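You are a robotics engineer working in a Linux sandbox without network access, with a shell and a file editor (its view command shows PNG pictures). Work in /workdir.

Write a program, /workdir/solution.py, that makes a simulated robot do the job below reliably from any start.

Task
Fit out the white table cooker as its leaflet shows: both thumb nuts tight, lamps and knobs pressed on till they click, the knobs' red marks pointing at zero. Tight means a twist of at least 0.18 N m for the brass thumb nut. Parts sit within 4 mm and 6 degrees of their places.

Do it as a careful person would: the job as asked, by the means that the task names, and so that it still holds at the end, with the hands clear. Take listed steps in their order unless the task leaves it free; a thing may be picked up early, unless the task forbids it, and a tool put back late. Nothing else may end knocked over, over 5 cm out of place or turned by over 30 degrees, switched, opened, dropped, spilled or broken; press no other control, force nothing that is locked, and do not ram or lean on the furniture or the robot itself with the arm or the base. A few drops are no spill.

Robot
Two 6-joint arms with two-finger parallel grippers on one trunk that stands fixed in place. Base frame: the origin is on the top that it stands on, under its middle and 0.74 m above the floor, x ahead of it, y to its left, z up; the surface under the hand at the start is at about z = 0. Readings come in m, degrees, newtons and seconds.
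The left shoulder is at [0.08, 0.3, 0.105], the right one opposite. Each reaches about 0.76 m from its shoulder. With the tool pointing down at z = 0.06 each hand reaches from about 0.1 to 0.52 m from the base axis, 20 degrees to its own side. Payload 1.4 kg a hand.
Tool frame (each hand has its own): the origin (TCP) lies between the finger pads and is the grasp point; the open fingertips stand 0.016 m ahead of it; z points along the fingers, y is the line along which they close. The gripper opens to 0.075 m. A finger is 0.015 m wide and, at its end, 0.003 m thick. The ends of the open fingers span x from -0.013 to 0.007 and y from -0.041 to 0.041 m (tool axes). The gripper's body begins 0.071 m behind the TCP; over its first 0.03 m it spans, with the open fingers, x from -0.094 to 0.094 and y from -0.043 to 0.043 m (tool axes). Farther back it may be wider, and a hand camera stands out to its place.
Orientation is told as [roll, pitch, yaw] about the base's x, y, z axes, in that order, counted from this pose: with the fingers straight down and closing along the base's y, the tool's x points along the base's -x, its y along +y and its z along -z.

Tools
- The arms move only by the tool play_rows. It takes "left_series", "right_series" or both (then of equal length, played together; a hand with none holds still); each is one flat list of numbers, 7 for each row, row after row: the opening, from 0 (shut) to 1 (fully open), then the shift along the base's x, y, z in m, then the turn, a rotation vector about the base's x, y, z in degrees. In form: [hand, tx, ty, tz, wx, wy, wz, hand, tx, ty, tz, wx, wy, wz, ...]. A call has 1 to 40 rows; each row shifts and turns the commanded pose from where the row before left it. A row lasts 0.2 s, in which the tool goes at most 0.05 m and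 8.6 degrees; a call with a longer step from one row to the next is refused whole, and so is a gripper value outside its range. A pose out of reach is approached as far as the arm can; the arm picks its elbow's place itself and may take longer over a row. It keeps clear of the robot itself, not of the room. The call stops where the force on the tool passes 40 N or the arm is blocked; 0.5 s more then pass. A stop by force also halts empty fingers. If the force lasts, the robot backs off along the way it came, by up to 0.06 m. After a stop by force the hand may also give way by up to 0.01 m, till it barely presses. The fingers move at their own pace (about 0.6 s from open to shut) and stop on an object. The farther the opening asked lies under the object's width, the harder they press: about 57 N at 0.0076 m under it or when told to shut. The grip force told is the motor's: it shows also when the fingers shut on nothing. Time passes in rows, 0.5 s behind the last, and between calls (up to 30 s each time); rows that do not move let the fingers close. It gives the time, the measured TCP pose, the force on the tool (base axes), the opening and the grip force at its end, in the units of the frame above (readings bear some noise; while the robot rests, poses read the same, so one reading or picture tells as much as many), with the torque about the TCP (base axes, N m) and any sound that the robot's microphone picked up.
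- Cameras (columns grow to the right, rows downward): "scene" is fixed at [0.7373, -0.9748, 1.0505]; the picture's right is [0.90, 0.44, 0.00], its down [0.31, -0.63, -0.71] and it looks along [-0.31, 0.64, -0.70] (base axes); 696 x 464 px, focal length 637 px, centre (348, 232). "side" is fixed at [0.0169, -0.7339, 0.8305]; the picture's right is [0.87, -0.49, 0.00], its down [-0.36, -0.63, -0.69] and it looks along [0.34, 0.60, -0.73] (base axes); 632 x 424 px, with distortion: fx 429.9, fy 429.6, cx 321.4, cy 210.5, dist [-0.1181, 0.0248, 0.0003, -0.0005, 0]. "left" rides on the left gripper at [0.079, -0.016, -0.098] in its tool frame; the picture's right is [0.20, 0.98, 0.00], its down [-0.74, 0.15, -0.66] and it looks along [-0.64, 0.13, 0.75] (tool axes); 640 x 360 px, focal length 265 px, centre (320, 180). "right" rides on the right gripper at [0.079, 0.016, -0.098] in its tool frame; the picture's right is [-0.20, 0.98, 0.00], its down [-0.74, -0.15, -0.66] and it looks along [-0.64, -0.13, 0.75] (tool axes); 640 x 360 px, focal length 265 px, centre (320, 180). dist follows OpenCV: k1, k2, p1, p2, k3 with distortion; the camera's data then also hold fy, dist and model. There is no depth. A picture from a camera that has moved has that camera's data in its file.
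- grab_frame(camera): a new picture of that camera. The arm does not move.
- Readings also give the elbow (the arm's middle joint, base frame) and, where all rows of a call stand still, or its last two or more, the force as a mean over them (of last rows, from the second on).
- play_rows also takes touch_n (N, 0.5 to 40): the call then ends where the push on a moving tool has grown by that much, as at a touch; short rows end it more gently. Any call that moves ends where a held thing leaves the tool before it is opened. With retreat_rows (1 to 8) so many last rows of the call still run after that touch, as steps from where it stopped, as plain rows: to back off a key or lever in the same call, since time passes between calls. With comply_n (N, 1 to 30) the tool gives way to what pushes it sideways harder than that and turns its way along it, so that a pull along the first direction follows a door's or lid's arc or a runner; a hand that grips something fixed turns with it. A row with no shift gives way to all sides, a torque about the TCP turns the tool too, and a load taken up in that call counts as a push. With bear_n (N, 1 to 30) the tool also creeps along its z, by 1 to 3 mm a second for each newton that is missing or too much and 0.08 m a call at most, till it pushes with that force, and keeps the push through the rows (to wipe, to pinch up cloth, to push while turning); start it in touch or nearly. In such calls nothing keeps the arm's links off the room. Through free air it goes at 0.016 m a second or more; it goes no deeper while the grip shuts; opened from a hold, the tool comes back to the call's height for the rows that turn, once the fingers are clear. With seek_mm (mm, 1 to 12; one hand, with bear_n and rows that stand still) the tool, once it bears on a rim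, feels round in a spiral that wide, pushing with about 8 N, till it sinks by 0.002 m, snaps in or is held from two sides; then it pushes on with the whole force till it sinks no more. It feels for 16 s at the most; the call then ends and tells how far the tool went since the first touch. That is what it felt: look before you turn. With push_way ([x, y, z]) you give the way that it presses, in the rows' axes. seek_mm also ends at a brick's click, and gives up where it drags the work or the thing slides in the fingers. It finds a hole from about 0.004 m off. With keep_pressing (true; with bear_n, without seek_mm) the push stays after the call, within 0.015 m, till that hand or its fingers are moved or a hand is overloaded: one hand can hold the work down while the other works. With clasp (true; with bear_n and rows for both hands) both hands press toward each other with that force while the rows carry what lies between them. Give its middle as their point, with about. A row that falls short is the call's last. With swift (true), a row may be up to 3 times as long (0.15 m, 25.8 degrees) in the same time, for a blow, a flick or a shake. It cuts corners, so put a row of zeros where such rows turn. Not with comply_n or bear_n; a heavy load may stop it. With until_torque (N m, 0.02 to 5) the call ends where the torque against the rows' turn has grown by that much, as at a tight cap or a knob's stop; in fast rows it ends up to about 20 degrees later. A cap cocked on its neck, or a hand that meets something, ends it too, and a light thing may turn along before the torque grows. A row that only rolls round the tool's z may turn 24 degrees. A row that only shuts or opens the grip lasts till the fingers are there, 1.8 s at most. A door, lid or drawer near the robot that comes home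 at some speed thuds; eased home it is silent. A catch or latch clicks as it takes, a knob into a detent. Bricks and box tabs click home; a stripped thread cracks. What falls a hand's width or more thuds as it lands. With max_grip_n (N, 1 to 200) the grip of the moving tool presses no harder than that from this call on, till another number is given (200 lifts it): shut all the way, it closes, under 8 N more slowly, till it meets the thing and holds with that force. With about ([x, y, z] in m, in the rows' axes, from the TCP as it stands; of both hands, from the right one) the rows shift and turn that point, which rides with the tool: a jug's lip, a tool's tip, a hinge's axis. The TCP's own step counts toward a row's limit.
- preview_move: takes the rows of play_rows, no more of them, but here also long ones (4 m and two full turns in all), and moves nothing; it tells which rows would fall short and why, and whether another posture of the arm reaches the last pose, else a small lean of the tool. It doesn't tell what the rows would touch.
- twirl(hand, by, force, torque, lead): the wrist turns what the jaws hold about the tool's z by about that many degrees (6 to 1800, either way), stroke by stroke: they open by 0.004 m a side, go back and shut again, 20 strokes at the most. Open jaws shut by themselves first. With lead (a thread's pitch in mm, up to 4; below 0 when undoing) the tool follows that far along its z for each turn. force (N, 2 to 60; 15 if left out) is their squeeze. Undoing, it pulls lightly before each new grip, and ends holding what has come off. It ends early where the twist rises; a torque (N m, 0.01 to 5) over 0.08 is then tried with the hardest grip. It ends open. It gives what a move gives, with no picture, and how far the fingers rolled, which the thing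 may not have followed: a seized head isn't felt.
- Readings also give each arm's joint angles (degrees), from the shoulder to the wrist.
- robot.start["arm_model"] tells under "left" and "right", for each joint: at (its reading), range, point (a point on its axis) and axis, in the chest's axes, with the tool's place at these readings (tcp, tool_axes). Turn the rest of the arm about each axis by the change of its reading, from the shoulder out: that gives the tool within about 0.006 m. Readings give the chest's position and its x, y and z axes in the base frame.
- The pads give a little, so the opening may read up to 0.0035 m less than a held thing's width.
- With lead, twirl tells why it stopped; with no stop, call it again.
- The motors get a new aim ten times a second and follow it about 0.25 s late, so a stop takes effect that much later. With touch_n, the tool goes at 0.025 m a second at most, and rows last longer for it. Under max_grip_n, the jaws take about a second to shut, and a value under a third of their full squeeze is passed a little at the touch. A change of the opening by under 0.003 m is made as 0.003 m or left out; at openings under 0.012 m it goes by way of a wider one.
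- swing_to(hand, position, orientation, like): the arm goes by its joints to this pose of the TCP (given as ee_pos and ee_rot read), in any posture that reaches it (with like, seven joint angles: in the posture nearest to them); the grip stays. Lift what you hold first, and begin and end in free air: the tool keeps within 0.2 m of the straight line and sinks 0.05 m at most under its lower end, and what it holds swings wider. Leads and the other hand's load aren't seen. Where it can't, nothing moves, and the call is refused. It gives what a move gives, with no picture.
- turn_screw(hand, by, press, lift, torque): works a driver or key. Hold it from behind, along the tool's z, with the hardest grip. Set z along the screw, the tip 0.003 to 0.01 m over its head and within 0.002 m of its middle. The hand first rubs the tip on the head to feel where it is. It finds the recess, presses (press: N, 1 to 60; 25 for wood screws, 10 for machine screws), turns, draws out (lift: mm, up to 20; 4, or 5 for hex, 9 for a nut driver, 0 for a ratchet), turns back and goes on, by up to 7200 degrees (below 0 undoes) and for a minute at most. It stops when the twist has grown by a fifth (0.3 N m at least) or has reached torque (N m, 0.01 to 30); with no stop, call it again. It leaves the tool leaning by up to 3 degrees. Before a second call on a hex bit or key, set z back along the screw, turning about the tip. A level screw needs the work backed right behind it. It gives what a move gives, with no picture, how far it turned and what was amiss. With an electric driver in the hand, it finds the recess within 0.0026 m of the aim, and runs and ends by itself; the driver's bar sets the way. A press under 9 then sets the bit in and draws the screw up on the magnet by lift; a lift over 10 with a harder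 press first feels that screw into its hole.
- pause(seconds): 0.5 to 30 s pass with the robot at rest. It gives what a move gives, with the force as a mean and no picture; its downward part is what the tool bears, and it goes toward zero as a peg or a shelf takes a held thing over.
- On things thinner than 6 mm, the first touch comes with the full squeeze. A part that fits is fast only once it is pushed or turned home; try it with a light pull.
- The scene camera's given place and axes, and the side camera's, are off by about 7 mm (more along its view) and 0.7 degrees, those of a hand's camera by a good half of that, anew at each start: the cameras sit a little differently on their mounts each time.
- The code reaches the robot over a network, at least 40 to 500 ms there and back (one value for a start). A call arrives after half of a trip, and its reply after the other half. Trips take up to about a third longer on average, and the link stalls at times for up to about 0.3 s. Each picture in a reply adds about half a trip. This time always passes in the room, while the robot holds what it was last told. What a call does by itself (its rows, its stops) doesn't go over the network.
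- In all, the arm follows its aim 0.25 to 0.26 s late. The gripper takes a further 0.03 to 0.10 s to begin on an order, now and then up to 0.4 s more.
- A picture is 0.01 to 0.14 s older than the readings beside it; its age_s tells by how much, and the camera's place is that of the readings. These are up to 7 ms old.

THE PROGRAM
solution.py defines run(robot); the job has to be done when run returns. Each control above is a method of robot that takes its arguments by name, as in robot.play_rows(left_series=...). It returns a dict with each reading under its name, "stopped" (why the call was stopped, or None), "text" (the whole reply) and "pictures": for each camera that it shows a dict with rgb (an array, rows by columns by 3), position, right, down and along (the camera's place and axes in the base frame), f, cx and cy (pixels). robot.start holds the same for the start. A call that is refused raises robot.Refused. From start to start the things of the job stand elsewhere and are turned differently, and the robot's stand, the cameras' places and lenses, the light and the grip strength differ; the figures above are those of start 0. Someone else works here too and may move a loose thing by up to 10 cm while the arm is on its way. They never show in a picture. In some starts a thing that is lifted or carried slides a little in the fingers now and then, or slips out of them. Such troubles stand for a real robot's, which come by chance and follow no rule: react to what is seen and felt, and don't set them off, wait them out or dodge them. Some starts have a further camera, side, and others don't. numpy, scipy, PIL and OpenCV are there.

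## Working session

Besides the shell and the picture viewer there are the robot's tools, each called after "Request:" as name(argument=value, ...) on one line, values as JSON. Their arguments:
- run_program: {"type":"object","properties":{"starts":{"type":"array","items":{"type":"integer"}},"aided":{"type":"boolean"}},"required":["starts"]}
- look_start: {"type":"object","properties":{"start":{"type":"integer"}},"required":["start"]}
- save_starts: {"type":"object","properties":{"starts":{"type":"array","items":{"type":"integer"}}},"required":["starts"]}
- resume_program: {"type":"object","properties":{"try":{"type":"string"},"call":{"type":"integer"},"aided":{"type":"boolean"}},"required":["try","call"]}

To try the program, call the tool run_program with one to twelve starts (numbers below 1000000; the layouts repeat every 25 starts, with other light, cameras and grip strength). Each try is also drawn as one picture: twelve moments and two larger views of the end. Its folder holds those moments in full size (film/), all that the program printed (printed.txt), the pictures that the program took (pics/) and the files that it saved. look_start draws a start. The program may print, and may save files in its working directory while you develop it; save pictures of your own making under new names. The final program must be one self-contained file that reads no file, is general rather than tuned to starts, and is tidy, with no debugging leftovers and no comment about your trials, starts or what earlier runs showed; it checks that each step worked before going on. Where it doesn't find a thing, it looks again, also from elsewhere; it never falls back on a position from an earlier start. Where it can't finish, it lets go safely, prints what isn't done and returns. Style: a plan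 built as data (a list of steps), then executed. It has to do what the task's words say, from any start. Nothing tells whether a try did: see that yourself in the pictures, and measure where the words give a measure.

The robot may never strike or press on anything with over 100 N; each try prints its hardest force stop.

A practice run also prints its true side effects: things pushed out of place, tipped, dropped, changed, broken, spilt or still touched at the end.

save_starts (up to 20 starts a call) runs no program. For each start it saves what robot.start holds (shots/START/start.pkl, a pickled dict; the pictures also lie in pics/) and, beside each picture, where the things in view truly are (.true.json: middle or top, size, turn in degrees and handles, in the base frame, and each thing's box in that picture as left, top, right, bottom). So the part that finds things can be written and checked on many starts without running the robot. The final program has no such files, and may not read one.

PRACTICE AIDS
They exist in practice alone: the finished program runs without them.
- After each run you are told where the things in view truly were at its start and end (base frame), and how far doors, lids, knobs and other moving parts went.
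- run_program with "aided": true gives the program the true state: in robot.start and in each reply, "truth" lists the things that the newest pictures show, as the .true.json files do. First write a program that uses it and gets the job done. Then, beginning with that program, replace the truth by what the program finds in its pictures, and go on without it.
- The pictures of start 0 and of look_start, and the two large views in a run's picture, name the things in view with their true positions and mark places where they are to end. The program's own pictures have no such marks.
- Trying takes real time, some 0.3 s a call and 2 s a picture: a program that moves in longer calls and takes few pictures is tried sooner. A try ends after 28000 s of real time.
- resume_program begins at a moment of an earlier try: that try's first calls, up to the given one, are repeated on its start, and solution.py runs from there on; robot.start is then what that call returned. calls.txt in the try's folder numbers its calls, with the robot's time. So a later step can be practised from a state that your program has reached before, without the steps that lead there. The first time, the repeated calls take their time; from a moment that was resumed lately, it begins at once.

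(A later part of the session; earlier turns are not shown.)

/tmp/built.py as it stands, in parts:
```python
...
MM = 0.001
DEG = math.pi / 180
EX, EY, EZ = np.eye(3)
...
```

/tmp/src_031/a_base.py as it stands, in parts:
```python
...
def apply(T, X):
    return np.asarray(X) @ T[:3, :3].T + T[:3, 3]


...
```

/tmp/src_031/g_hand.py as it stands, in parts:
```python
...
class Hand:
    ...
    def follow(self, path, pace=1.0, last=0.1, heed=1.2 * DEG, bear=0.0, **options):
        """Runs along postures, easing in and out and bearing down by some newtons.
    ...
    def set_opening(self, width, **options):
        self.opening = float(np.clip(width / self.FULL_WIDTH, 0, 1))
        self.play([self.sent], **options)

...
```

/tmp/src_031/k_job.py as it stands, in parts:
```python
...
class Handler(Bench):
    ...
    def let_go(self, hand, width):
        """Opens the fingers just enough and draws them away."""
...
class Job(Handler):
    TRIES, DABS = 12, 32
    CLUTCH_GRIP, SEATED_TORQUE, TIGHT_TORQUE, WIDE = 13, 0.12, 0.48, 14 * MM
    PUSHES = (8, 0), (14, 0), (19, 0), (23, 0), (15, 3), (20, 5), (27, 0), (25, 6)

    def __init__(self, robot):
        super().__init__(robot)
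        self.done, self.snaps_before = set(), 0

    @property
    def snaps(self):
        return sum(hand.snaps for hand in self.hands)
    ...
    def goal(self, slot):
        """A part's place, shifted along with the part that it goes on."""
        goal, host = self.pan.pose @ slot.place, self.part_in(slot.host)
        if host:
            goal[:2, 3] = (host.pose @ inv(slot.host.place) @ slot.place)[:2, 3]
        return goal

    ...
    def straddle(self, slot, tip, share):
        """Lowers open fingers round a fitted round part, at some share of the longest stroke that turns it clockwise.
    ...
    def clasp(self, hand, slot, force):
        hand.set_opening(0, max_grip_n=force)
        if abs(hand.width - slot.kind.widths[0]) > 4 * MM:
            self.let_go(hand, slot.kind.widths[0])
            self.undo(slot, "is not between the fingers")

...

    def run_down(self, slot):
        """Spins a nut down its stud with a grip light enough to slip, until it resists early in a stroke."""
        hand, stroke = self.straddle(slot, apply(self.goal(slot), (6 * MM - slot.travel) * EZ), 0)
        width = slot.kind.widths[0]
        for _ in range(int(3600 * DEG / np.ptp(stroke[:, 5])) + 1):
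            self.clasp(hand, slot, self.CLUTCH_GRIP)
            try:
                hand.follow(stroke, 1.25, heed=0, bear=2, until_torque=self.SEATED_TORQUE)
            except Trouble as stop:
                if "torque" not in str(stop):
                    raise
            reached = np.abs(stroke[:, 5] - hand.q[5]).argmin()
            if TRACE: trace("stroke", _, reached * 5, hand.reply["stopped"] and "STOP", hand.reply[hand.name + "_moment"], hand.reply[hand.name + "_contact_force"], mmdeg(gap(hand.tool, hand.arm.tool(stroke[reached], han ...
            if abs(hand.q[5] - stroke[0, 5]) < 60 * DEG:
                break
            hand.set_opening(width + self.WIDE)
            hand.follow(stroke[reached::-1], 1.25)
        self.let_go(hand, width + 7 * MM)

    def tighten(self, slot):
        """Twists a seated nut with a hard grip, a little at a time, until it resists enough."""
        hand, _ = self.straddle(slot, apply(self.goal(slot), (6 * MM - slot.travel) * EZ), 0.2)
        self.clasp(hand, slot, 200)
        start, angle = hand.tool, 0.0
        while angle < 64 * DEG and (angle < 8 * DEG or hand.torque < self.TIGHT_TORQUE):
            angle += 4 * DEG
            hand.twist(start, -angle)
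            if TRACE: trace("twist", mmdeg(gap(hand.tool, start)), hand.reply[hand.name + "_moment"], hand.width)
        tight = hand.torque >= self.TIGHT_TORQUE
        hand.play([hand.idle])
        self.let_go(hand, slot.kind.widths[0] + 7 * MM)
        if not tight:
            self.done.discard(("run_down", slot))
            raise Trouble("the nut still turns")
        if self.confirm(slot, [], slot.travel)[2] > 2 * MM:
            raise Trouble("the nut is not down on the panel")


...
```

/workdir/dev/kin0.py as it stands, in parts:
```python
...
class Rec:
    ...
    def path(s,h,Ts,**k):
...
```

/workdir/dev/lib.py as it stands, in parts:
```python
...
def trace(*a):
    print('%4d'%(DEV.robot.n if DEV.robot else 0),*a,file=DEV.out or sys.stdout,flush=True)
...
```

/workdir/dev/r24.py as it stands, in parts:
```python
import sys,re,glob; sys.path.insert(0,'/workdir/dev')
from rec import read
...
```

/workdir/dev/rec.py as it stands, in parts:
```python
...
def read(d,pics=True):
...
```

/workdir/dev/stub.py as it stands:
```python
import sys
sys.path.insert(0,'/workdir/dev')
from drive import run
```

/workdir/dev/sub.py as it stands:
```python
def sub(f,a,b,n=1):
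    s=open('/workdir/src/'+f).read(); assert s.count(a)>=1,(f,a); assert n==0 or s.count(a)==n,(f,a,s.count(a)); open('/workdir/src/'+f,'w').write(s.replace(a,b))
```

```bash
cd /workdir && export OMP_NUM_THREADS=1 && python3 - <<'EOF'
import sys; sys.path.insert(0,'/workdir/dev')
from sub import sub
s=open('src/k_job.py').read()
a=s.index('    def run_down(self, slot):');b=s.index('    def tighten(self, slot):')
new='''    def run_down(self, slot):
        """Spins a nut down its stud with a grip light enough to slip, until it resists.

        The wrist's own friction can end a stroke too, so only a stop early in a stroke or in the last turn counts.
        """
        hand, stroke = self.straddle(slot, apply(self.goal(slot), (6 * MM - slot.travel) * EZ), 0)
        width, turns_left = slot.kind.widths[0], slot.travel / self.THREAD_PITCH
        while turns_left > -1:
            self.clasp(hand, slot, self.CLUTCH_GRIP)
            with contextlib.suppress(Trouble):
                hand.follow(stroke, 1.25, heed=0, bear=2, until_torque=self.SEATED_TORQUE)
            angle, stop = abs(hand.q[5] - stroke[0, 5]), hand.reply["stopped"]
            turns_left -= angle / (360 * DEG)
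            if TRACE: trace("stroke", round(angle / DEG), "left %.2f" % turns_left, stop and "STOP " + stop[:70], hand.reply[hand.name + "_moment"], hand.reply[hand.name + "_contact_force"], hand.width)
            if angle < 60 * DEG or stop and (turns_left < 0.7 or "torque" not in stop):
                break
            hand.set_opening(width + self.WIDE)
            hand.follow(stroke[np.abs(stroke[:, 5] - hand.q[5]).argmin()::-1], 1.25)
        self.let_go(hand, width + 7 * MM)

'''
open('src/k_job.py','w').write(s[:a]+new+s[b:])
sub('k_job.py','''    CLUTCH_GRIP, SEATED_TORQUE, TIGHT_TORQUE, WIDE = 13, 0.12, 0.48, 14 * MM
''','''    CLUTCH_GRIP, SEATED_TORQUE, TIGHT_TORQUE = 13, 0.12, 0.48
    THREAD_PITCH, WIDE = 0.8 * MM, 14 * MM
''')
EOF
cat src/f_world.py
```

```text
# ------------------------------------------------------------------------------------------------
# What is known of the bench
# ------------------------------------------------------------------------------------------------

class Thing:
    def __init__(self, kind, pose):
        self.kind, self.pose = kind, pose
        self.slot, self.sure, self.failed_grasps = None, False, []

    @property
    def middle(self):
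        return apply(self.pose, self.kind.shape.middle)

    def cast(self, eye, rays):
        return self.kind.shape.cast(apply(inv(self.pose), eye), rays @ self.pose[:3, :3])[:2]

    def met_by(self, eye, rays):
        """Indices of the rays that come near it."""
        to = self.middle - eye
        inside = to @ to - self.kind.shape.reach ** 2
        return np.arange(len(rays)) if inside < 0 else np.flatnonzero(rays @ to > math.sqrt(inside))


def cast_at(things, eye, rays):
    """Distance and paint of what each ray meets among these things."""
    depth, paint = np.full(len(rays), FAR), np.full(len(rays), PAINT["room"])
    for thing in things:
        k = thing.met_by(eye, rays)
        if len(k):
            distance, colour = thing.cast(eye, rays[k])
            nearer = distance < depth[k]
            depth[k[nearer]], paint[k[nearer]] = distance[nearer], colour[nearer]
    return depth, paint


def among(things):
    """The surroundings, as Fit takes them."""
    return lambda view, rays: cast_at(things, view.eye, rays)


class Terrain:
    """Heights of things on a grid of millimetres, plain and with margins."""

    CORNER, CELLS = np.array([-0.1, -0.72]), np.array([760, 1440])

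    def __init__(self, things):
        self.top = np.full(self.CELLS, -0.3, np.float32)
        solids = [(apply(thing.pose, np.vstack([s.low, s.high])), min if s.hollow else max)
                  for thing in things for s in thing.kind.shape.solids]
        for corners, level in sorted(solids, key=lambda solid: solid[0][:, 2].max()):
            outline = cv2.convexHull(np.round((corners[:, 1::-1] - self.CORNER[::-1]) / MM * 8).astype(np.int32))
            cv2.fillConvexPoly(self.top, outline, float(level(corners[:, 2])), cv2.LINE_8, 3)
        self.near = cv2.dilate(self.top, np.ones((3, 3), np.uint8))
        self.wide = cv2.dilate(self.near, disc(4))
        self.cruise = np.maximum(self.wide, 40 * MM)
        self.under = cv2.erode(self.top, np.ones((9, 9), np.uint8))
        self.firm = np.maximum(cv2.dilate(self.under, np.ones((9, 9), np.uint8)), 0)

    def cell(self, X):
        at = np.nan_to_num((X[..., :2] - self.CORNER) / MM + 0.5).astype(int).clip(0, self.CELLS - 1)
        return at[..., 0], at[..., 1]

    def height(self, X):
        return self.top[self.cell(X)]

    def ground(self, X):
        """Height of what would bear a thing there: pegs and thin walls do not count."""
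        return self.firm[self.cell(X)]

    def float_of(self, kind, poses):
        """How far a thing would drop from each of these poses. Pegs and thin walls bear only a large thing."""
        points, layer = (kind.skin[0], self.wide) if kind.mass else (kind.feet, self.firm)
        X = points @ np.swapaxes(poses[:, :3, :3], 1, 2) + poses[:, None, :3, 3]
        return (X[..., 2] - layer[self.cell(X)]).min(1)


def grid(centre, half, step, z=0.0):
    """Points over a rectangle, as an array of rows and columns."""
    axes = [np.linspace(c - h, c + h, int(2 * h / step) + 1) for c, h in zip(centre, half)]
    return np.stack(np.meshgrid(*axes, [z], indexing="ij"), -1)[:, :, 0]


def disc(radius):
    return cv2.getStructuringElement(cv2.MORPH_ELLIPSE, (2 * radius + 1,) * 2)


class Scene:
    """A view, and what the known things would show in it."""

    STEP = 3

    def __init__(self, view, things):
        self.view = view
        tone = ((tones(view.image * view.arm.white) - TONE_LOW) / TONE_STEP).astype(int).clip(0, TONE_COUNT - 1)
        self.tone = np.ravel_multi_index(np.moveaxis(tone, -1, 0), TONE_COUNT).astype(np.int32)
        light = np.log(view.image.mean(-1, dtype=np.float32) + 12)
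        ripple = cv2.morphologyEx(light, cv2.MORPH_CLOSE, disc(2)) - cv2.morphologyEx(light, cv2.MORPH_OPEN, disc(2))
        self.rough = cv2.GaussianBlur(ripple, (0, 0), 1.5) > 0.048
        columns, rows = (np.arange(self.STEP // 2, n + self.STEP // 2, self.STEP) for n in view.size)
        self.rays = view.rays(np.stack(np.meshgrid(columns, rows), -1).astype(float)).reshape(-1, 3)
        self.grid = len(rows), len(columns)
        self.depth, self.paint = cast_at(things, view.eye, self.rays)

    def add(self, thing):
        depth, paint = cast_at([thing], self.view.eye, self.rays)
        nearer = depth < self.depth + 2 * MM
        self.depth[nearer], self.paint[nearer] = depth[nearer], paint[nearer]

    def look_up(self, X, paints, plain=None):
        """For points: whether they would show, and how much better paints there explain the picture.

        They are held against the known things, or else against plain paints. A spring must also look ribbed.
        """
        view = self.view
        uv = np.round(view.project(X)).astype(int)
        u, v = uv[..., 0].clip(0, view.size[0] - 1), uv[..., 1].clip(0, view.size[1] - 1)
        cell = v // self.STEP * self.grid[1] + u // self.STEP
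        sight = X - view.eye
        shown = (u == uv[..., 0]) & (v == uv[..., 1]) & ~view.blocked[v, u]
        shown &= np.einsum("...c,...c", sight, sight) < (self.depth[cell] + 4 * MM) ** 2
        tone, known = self.tone[v, u], self.paint[cell]
        without = LIKELY[known, tone] if plain is None else LIKELY[plain[:, None, None], tone].max(0) - 2
        ribs = np.where(self.rough[v, u], 3 * (known == PAINT["floor"]), -12).astype(np.float32)
        return shown, LIKELY[paints, tone] + ribs * (paints == PAINT["spring"]) - without


def evidence(kind, poses, scenes, marks=False):
    """For an array of poses: how much better the thing, or its marks, explain the pictures; and its area in them."""
    points, normals, paints, areas = kind.marks if marks else kind.skin
    R = np.swapaxes(poses[:, :3, :3], 1, 2)
    X, N = points @ R + poses[:, None, :3, 3], normals @ R
    gain, area = np.zeros(len(poses)), np.zeros(len(poses))
    for scene in scenes:
        shown, better = scene.look_up(X, paints, kind.plain if marks else None)
        facing = np.einsum("pnc,pc->pn", N, unit(scene.view.eye - X.mean(1))).clip(0) * areas * shown
        gain += np.sum(facing * better.clip(-6, 6), 1)
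        area += facing.sum(1)
    return gain, area


def best_views(views, point, count, reach=0.0):
    """The views that show a point most closely."""
    shown = [v for v in views if (point - v.eye) @ v.frame[:3, 2] > 0.03 and norm(point - v.eye) < 0.4
             and (v.shows(v.project(point), 8) or reach > 0.05 and v.inside(v.project(point), -100))]
    return sorted(shown, key=lambda v: norm(point - v.eye))[:count]


def guess_pose(kind, up, centre, radius, scenes, terrain, rng, yaw=math.pi, lift=0.0, uneven=False):
    """The likeliest resting pose near a place, on the terrain or at a given height, by ever closer random tries."""
    count = int(np.clip((1 if kind.spins and abs(up[2]) > 0.99 else 3) * 250 * radius / kind.shape.reach, 150, 1500))
    rolls = kind.is_round and not kind.spins and abs(up[2]) < 0.9
    limits = np.array([radius, radius, yaw, math.pi * rolls, 0, 0, 0])
    tries = np.r_[centre[:2], np.zeros(5)] + rng.uniform(-1, 1, (count, 7)) * limits
    spread = limits * [0.25, 0.25, 0.1, 0.1, 0, 0, 0]
    if uneven and lift:
        spread[4:] = 2 * DEG, 2 * DEG, 6 * MM
    elif uneven:
        steepest = min(14 * DEG, 0.015 / kind.shape.reach)
        spread[4:6] = 0.6 * steepest
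        tries[:, 4:6] = rng.normal(0, steepest, (count, 2))
    for round_ in range(7 if uneven else 4):
        poses = kind.resting(up, tries[:, 2], tries[:, 3])
        middle = poses[:, :3, :3] @ kind.shape.middle + poses[:, :3, 3]
        poses[:, :3, :3] = about_axis(0, tries[:, 4]) @ about_axis(1, tries[:, 5]) @ poses[:, :3, :3]
        middle += np.c_[tries[:, :2], tries[:, 6] + (lift or terrain.ground(tries))]
        poses[:, :3, 3] = middle - poses[:, :3, :3] @ kind.shape.middle
        if uneven and not lift:
            poses[:, 2, 3] -= terrain.float_of(kind, poses) + 0.5 * MM
        gain = evidence(kind, poses, scenes)[0]
        order = np.argsort(-gain)[:max(12 >> round_, 3)]
        kept = tries[order]
        noise = rng.normal(size=(70, 7)) * spread * (0.75 if uneven else 0.5) ** round_
        tries = np.vstack([kept, np.resize(kept, (70, 7)) + noise])
    return gain[order[0]], poses[order[0]]


def firm_in(anchor, T, shift_sd, turn_sd):
    """Information matrix that holds T within these deviations, as measured at and along another frame."""
    lever = np.eye(6)
    lever[:3, 3:] = np.cross(np.eye(3), anchor[:3, 3] - T[:3, 3]).T
    lever = np.kron(np.eye(2), anchor[:3, :3].T) @ lever
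    return lever.T @ stiffness(shift_sd, turn_sd) @ lever


def firm_at(kind, T, shift_sd, turn_sd):
    return firm_in(shift(*apply(T, kind.shape.middle)), T, shift_sd, turn_sd)


def laid_down(kind, T, terrain):
    """The resting pose next to T, how far T is turned and lifted from it, and whether the ground there is even."""
    up = T[2, :3]
    ups = [S[:3, :3] @ u for S in kind.same for u in kind.ups]
    if kind.is_round:
        ups = [np.r_[unit(up[:2] + 1e-9) * norm(u[:2]), u[2]] for u in ups]
    rest = max(ups, key=lambda u: u @ up)
    middle = apply(T, kind.shape.middle)
    R = swing(T[:3, :3] @ rest, EZ) @ T[:3, :3]
    level = frame(R, middle - R @ kind.shape.middle)
    corners = apply(level, kind.shape.corners)
    drop = corners[:, 2].min() - terrain.ground(middle)
    even = np.ptp(terrain.near[terrain.cell(corners)].clip(0)) < MM
    return shift(z=-drop) @ level, angle_between(rest, up), drop, even


def pin_down(kind, T, scenes, things, terrain):
    """Fits a thing's edges freely, and again at rest if it turns out to be so. Also tells how plausible that is."""
    around, views = among(things), [scene.view for scene in scenes]
    firmness = firm_at(kind, T, [4 * MM, 4 * MM, 2.5 * MM], [6 * DEG, 6 * DEG, 10 * DEG])
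    fit = Fit(kind.shape, T, views, firmness, (8, 5, 3) if kind.shape.reach > 0.05 else (4, 3, 2), around)
    if len(kind.alike):
        poses = fit.pose @ kind.alike
        T = poses[evidence(kind, poses, scenes, marks=True)[0].argmax()]
        firmness = firm_at(kind, T, [4 * MM, 4 * MM, 2.5 * MM], [6 * DEG, 6 * DEG, 10 * DEG])
        fit = Fit(kind.shape, T, views, firmness, (5, 3, 2) if kind.shape.reach > 0.05 else (3, 2, 2), around)
    level, tilt, drop, even = laid_down(kind, fit.pose, terrain)
    if kind is not PANEL and (even or tilt < 14 * DEG) and abs(drop) < 4 * MM:
        firmness = firm_at(kind, level, [3 * MM, 3 * MM, 0.15 * MM], [0.1 * DEG, 0.1 * DEG, 8 * DEG])
        at_rest = Fit(kind.shape, level, views, firmness, (3, 2), around)
        if at_rest.support > fit.support - (0.2 if even else 0.1):
            return at_rest, 1.0
    corners = apply(fit.pose, kind.shape.corners)
    sunk = (terrain.under[terrain.cell(corners)] - corners[:, 2]).max()
    afloat = (corners[:, 2] - terrain.wide[terrain.cell(corners)]).min() * (kind is not PANEL)
    return fit, (0.8 if even else 0.95) / (1 + (max(sunk - MM, afloat - MM, 0) / (4 * MM)) ** 2)


def borne_out(kind, fit, scenes):
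    """How much a fitted thing explains of the pictures; 0 if they do not bear it out."""
    gain, area = (value[0] for value in evidence(kind, fit.pose[None], scenes))
    if TRACE > 1: print("   try", kind.name, (apply(fit.pose, kind.shape.middle) / MM).round(), fit.pose[2, :3].round(2), "gain %.0f mean %.2f support %.2f count %.0f" % (gain * 1e6, gain / (area + 1e-9), fit.support, fit.count))
    least = 0.2 if kind is SPRING and gain > 3 * area else 0.35
    return gain * (0.6 + fit.support) if fit.support > least and gain > 0.8 * area and fit.count > 20 else 0.0


def marks_belie(kind, T, scene):
    """Whether a thing's marks plainly show that it is turned otherwise than its outline lets it seem."""
    if not len(kind.alike):
        return False
    gain, area = evidence(kind, T @ np.vstack([np.eye(4)[None], kind.alike]), [scene], marks=True)
    if TRACE: trace("marks", kind.name, "own %.0f/%.0f best %.0f/%.0f" % (gain[0] * 1e6, area[0] * 1e6, gain.max() * 1e6, area[gain.argmax()] * 1e6))
    return gain.max() > 3 * area[gain.argmax()] and gain[0] < min(0, gain.max() - (8 * MM) ** 2)


def mark_angle(view, T):
    """By how much the red mark on a knob's top is turned from where frame T has it; None if it does not show."""
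    angle = 0.0
    for _ in range(3):
        spots = grid((-9 * MM, 0), (5 * MM, 4.5 * MM), 0.3 * MM, KNOB.height)
        uv = view.project(apply(T @ turn(EZ, angle), spots))
        redness = view.colours(uv) @ [1, -0.5, -0.5]
        redness = (redness - np.median(redness) - 0.3 * np.ptp(redness, axis=1, keepdims=True)).clip(0)
        clear = view.shows(uv).all(1) & (redness.max(1) > 12)
        if clear.mean() < 0.7:
            return None
        middles = np.sum(redness * spots[..., 1], 1)[clear] / redness.sum(1)[clear]
        angle += math.atan(np.polyfit(spots[clear, 0, 0], middles, 1)[0])
    return angle


def track(kind, T, firmness, scene, things, expected=False):
    """Follows a thing in one picture from where it is believed to be; None if it is not there.

    A thing that is expected there need not stand out in colour, so long as its edges show.
    """
    rng = np.random.default_rng(0)
    root = np.linalg.cholesky(np.linalg.inv(firmness))
    tries = rng.normal(0, 1.5, (300, 6))
    for round_ in range(4):
        steps = tries @ root.T
        poses = np.tile(T, (len(tries), 1, 1))
        poses[:, :3, :3] = Rotation.from_rotvec(steps[:, 3:]).as_matrix() @ T[:3, :3]
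        poses[:, :3, 3] += steps[:, :3]
        gain = sum(evidence(kind, poses, [scene], marks)[0] for marks in {False, kind is KNOB})
        order = np.argsort(np.sum(tries ** 2, 1) / 2 - gain / (4 * MM) ** 2)[:6]
        noise = rng.normal(0, 0.6 ** (round_ + 1), (90, 6))
        tries = np.vstack([tries[order], np.resize(tries[order], (90, 6)) + noise])
    reaches = (8, 5, 3, 2) if kind.shape.reach > 0.05 else (4, 3, 2)
    fits = [Fit(kind.shape, start, [scene.view], firmness, reaches, among(things), T) for start in (T, poses[order[0]])]
    for fit in fits:
        gain, area = evidence(kind, fit.pose[None], [scene])
        fit.likeness, step = gain[0] / (area[0] + 1e-9), gap(fit.pose, T)
        fit.merit = fit.support + 0.1 * fit.likeness - 0.01 * step @ firmness @ step
    fit = max(fits, key=lambda fit: fit.merit)
    if TRACE: trace("track", kind.name, "sup %.2f/%.2f n %.0f mean %.1f merit %.2f" % (fits[0].support, fits[1].support, fit.count, fit.likeness, fit.merit), "moved", mmdeg(gap(fit.pose, T)), show(scene.view, [Thing(kind, fit.pose)]))
    outlined = fit.support > 0.7 and fit.count > 40 or expected and fit.support > 0.45 and fit.likeness > -1
    return fit if outlined or fit.support > 0.25 and fit.likeness > 0.2 else None


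def identify(kinds, spot, scenes, things, terrain, rng, believed=None):
    """The thing of one of these kinds that the pictures show at a spot, or None."""
    guesses = []
    for kind in kinds:
        near = [scenes[view] for view in best_views(scenes, spot, 4, kind.shape.reach)]
        reach = kind.shape.reach
        step = reach > 0.05 or np.ptp(terrain.ground(grid(spot[:2], (reach, reach), reach / 4))) > 3 * MM
        for up, uneven in itertools.product(kind.ups, {False, step}):
            lift = 24 * MM * (kind is PANEL and not uneven)
            guesses.append((*guess_pose(kind, up, spot, 0.75 * reach, near, terrain, rng, math.pi, lift, uneven), kind))
    guesses.sort(key=lambda guess: -guess[0])
    if believed is not None:
        guesses.insert(0, (max(guesses[0][0], 1e-9), believed, kinds[0]))
    best, best_merit = None, 0.0
    for gain, T, kind in guesses[:6]:
        if gain <= 0 or gain < 0.6 * guesses[0][0]:
            break
        count = 8 if kind.shape.reach > 0.05 else 5
        close = [scenes[view] for view in best_views(scenes, apply(T, kind.shape.middle), count, kind.shape.reach)]
        fit, plausible = pin_down(kind, T, close, things, terrain)
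        near = [scenes[view] for view in best_views(scenes, spot, 4, kind.shape.reach)]
        merit = plausible * borne_out(kind, fit, near)
        if merit > best_merit:
            best, best_merit = Thing(kind, fit.pose), merit
            if TRACE: best.support = fit.support; best.mean = np.divide(*evidence(kind, fit.pose[None], close))[0]
    return best


def strangeness(paints, spots, scenes):
    """For each paint and spot: how much better that paint there explains the pictures than the known things do."""
    total, count = np.zeros((len(paints),) + spots.shape[:-1]), np.zeros(spots.shape[:-1])
    for scene in scenes:
        framed = scene.view.inside(scene.view.project(spots), 0)
        shown, better = scene.look_up(spots[framed], paints[:, None])
        weight = 0.05 * shown / np.sum((spots[framed] - scene.view.eye) ** 2, -1)
        total[:, framed] += weight * better.clip(-4, 4)
        count[framed] += weight
    return total / (count + 0.7)


def search(wanted, views, things, centre, half):
    """Finds things of the wanted kinds where the pictures show something that is not yet explained."""
    rng = np.random.default_rng(len(views))
    terrain = Terrain(things)
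    scenes = {view: Scene(view, things) for view in views}
    wanted, things, found = list(wanted), list(things), []
    floor = grid(centre, half, 3 * MM)
    on_bench = np.abs(ndimage.maximum_filter(terrain.height(floor), 3)) < 0.08
    on_bench &= (floor[..., 0] > 0.115) & (np.abs(floor[..., 1]) < 0.65)
    floor[..., 2] = terrain.ground(floor)
    spots = np.stack([floor + [0, 0, 7 * MM], floor + [0, 0, 21 * MM]])
    for big in (True, False):
        tried, misses, by_paint = ~on_bench, 0, None
        while misses < (4 if big else 12):
            kinds = [kind for kind in dict.fromkeys(wanted) if (kind.shape.reach > 0.05) == big]
            if not kinds:
                break
            if by_paint is None:
                paints = np.unique(np.concatenate([kind.skin[2] for kind in kinds]))
                by_paint = strangeness(paints, spots, scenes.values())
            strange = by_paint.max(0)
            strength = ndimage.uniform_filter(strange, (1, 15, 15) if big else (1, 3, 3))
            wide, close = (ndimage.uniform_filter(strange.clip(0), (1, n, n), mode="nearest") for n in (31, 19))
            sprawl = (1.6 * wide - 0.6 * close) * (not big)
            peak = np.unravel_index(np.argmax((strength - 2 * sprawl) * ~tried), strength.shape)
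            if strength[peak] < 0.5 or tried[peak[1:]]:
                break
            window = ndimage.uniform_filter(by_paint[:, peak[0]], (1, 3, 3))[(slice(None), *peak[1:])]
            likely = [kind for kind in kinds if window[np.isin(paints, kind.skin[2])].max() > 0.4 * strength[peak]]
            thing = identify(likely, spots[peak], scenes, things, terrain, rng)
            distance = np.linalg.norm(floor - floor[peak[1:]], axis=-1)
            tried |= distance < (40 if big else 9) * MM
            if TRACE > 1: print("peak", (spots[peak] / MM).round(), round(strength[peak], 1), thing and thing.kind.name)
            if thing:
                wanted.remove(thing.kind)
                things.append(thing)
                found.append(thing)
                by_paint = None
                for scene in scenes.values():
                    scene.add(thing)
            else:
                misses += 1
                tried |= distance < 12 * MM * sprawl[peak]
    return found
```

```bash
cd /workdir && cp dev/stub.py solution.py && cat dev/cfg.json && ls dev/STOP 2>/dev/null; df -h /workdir | tail -1
```

```text
{"cap":4200}
/dev/vda        252G   18G   64G  22% /
```

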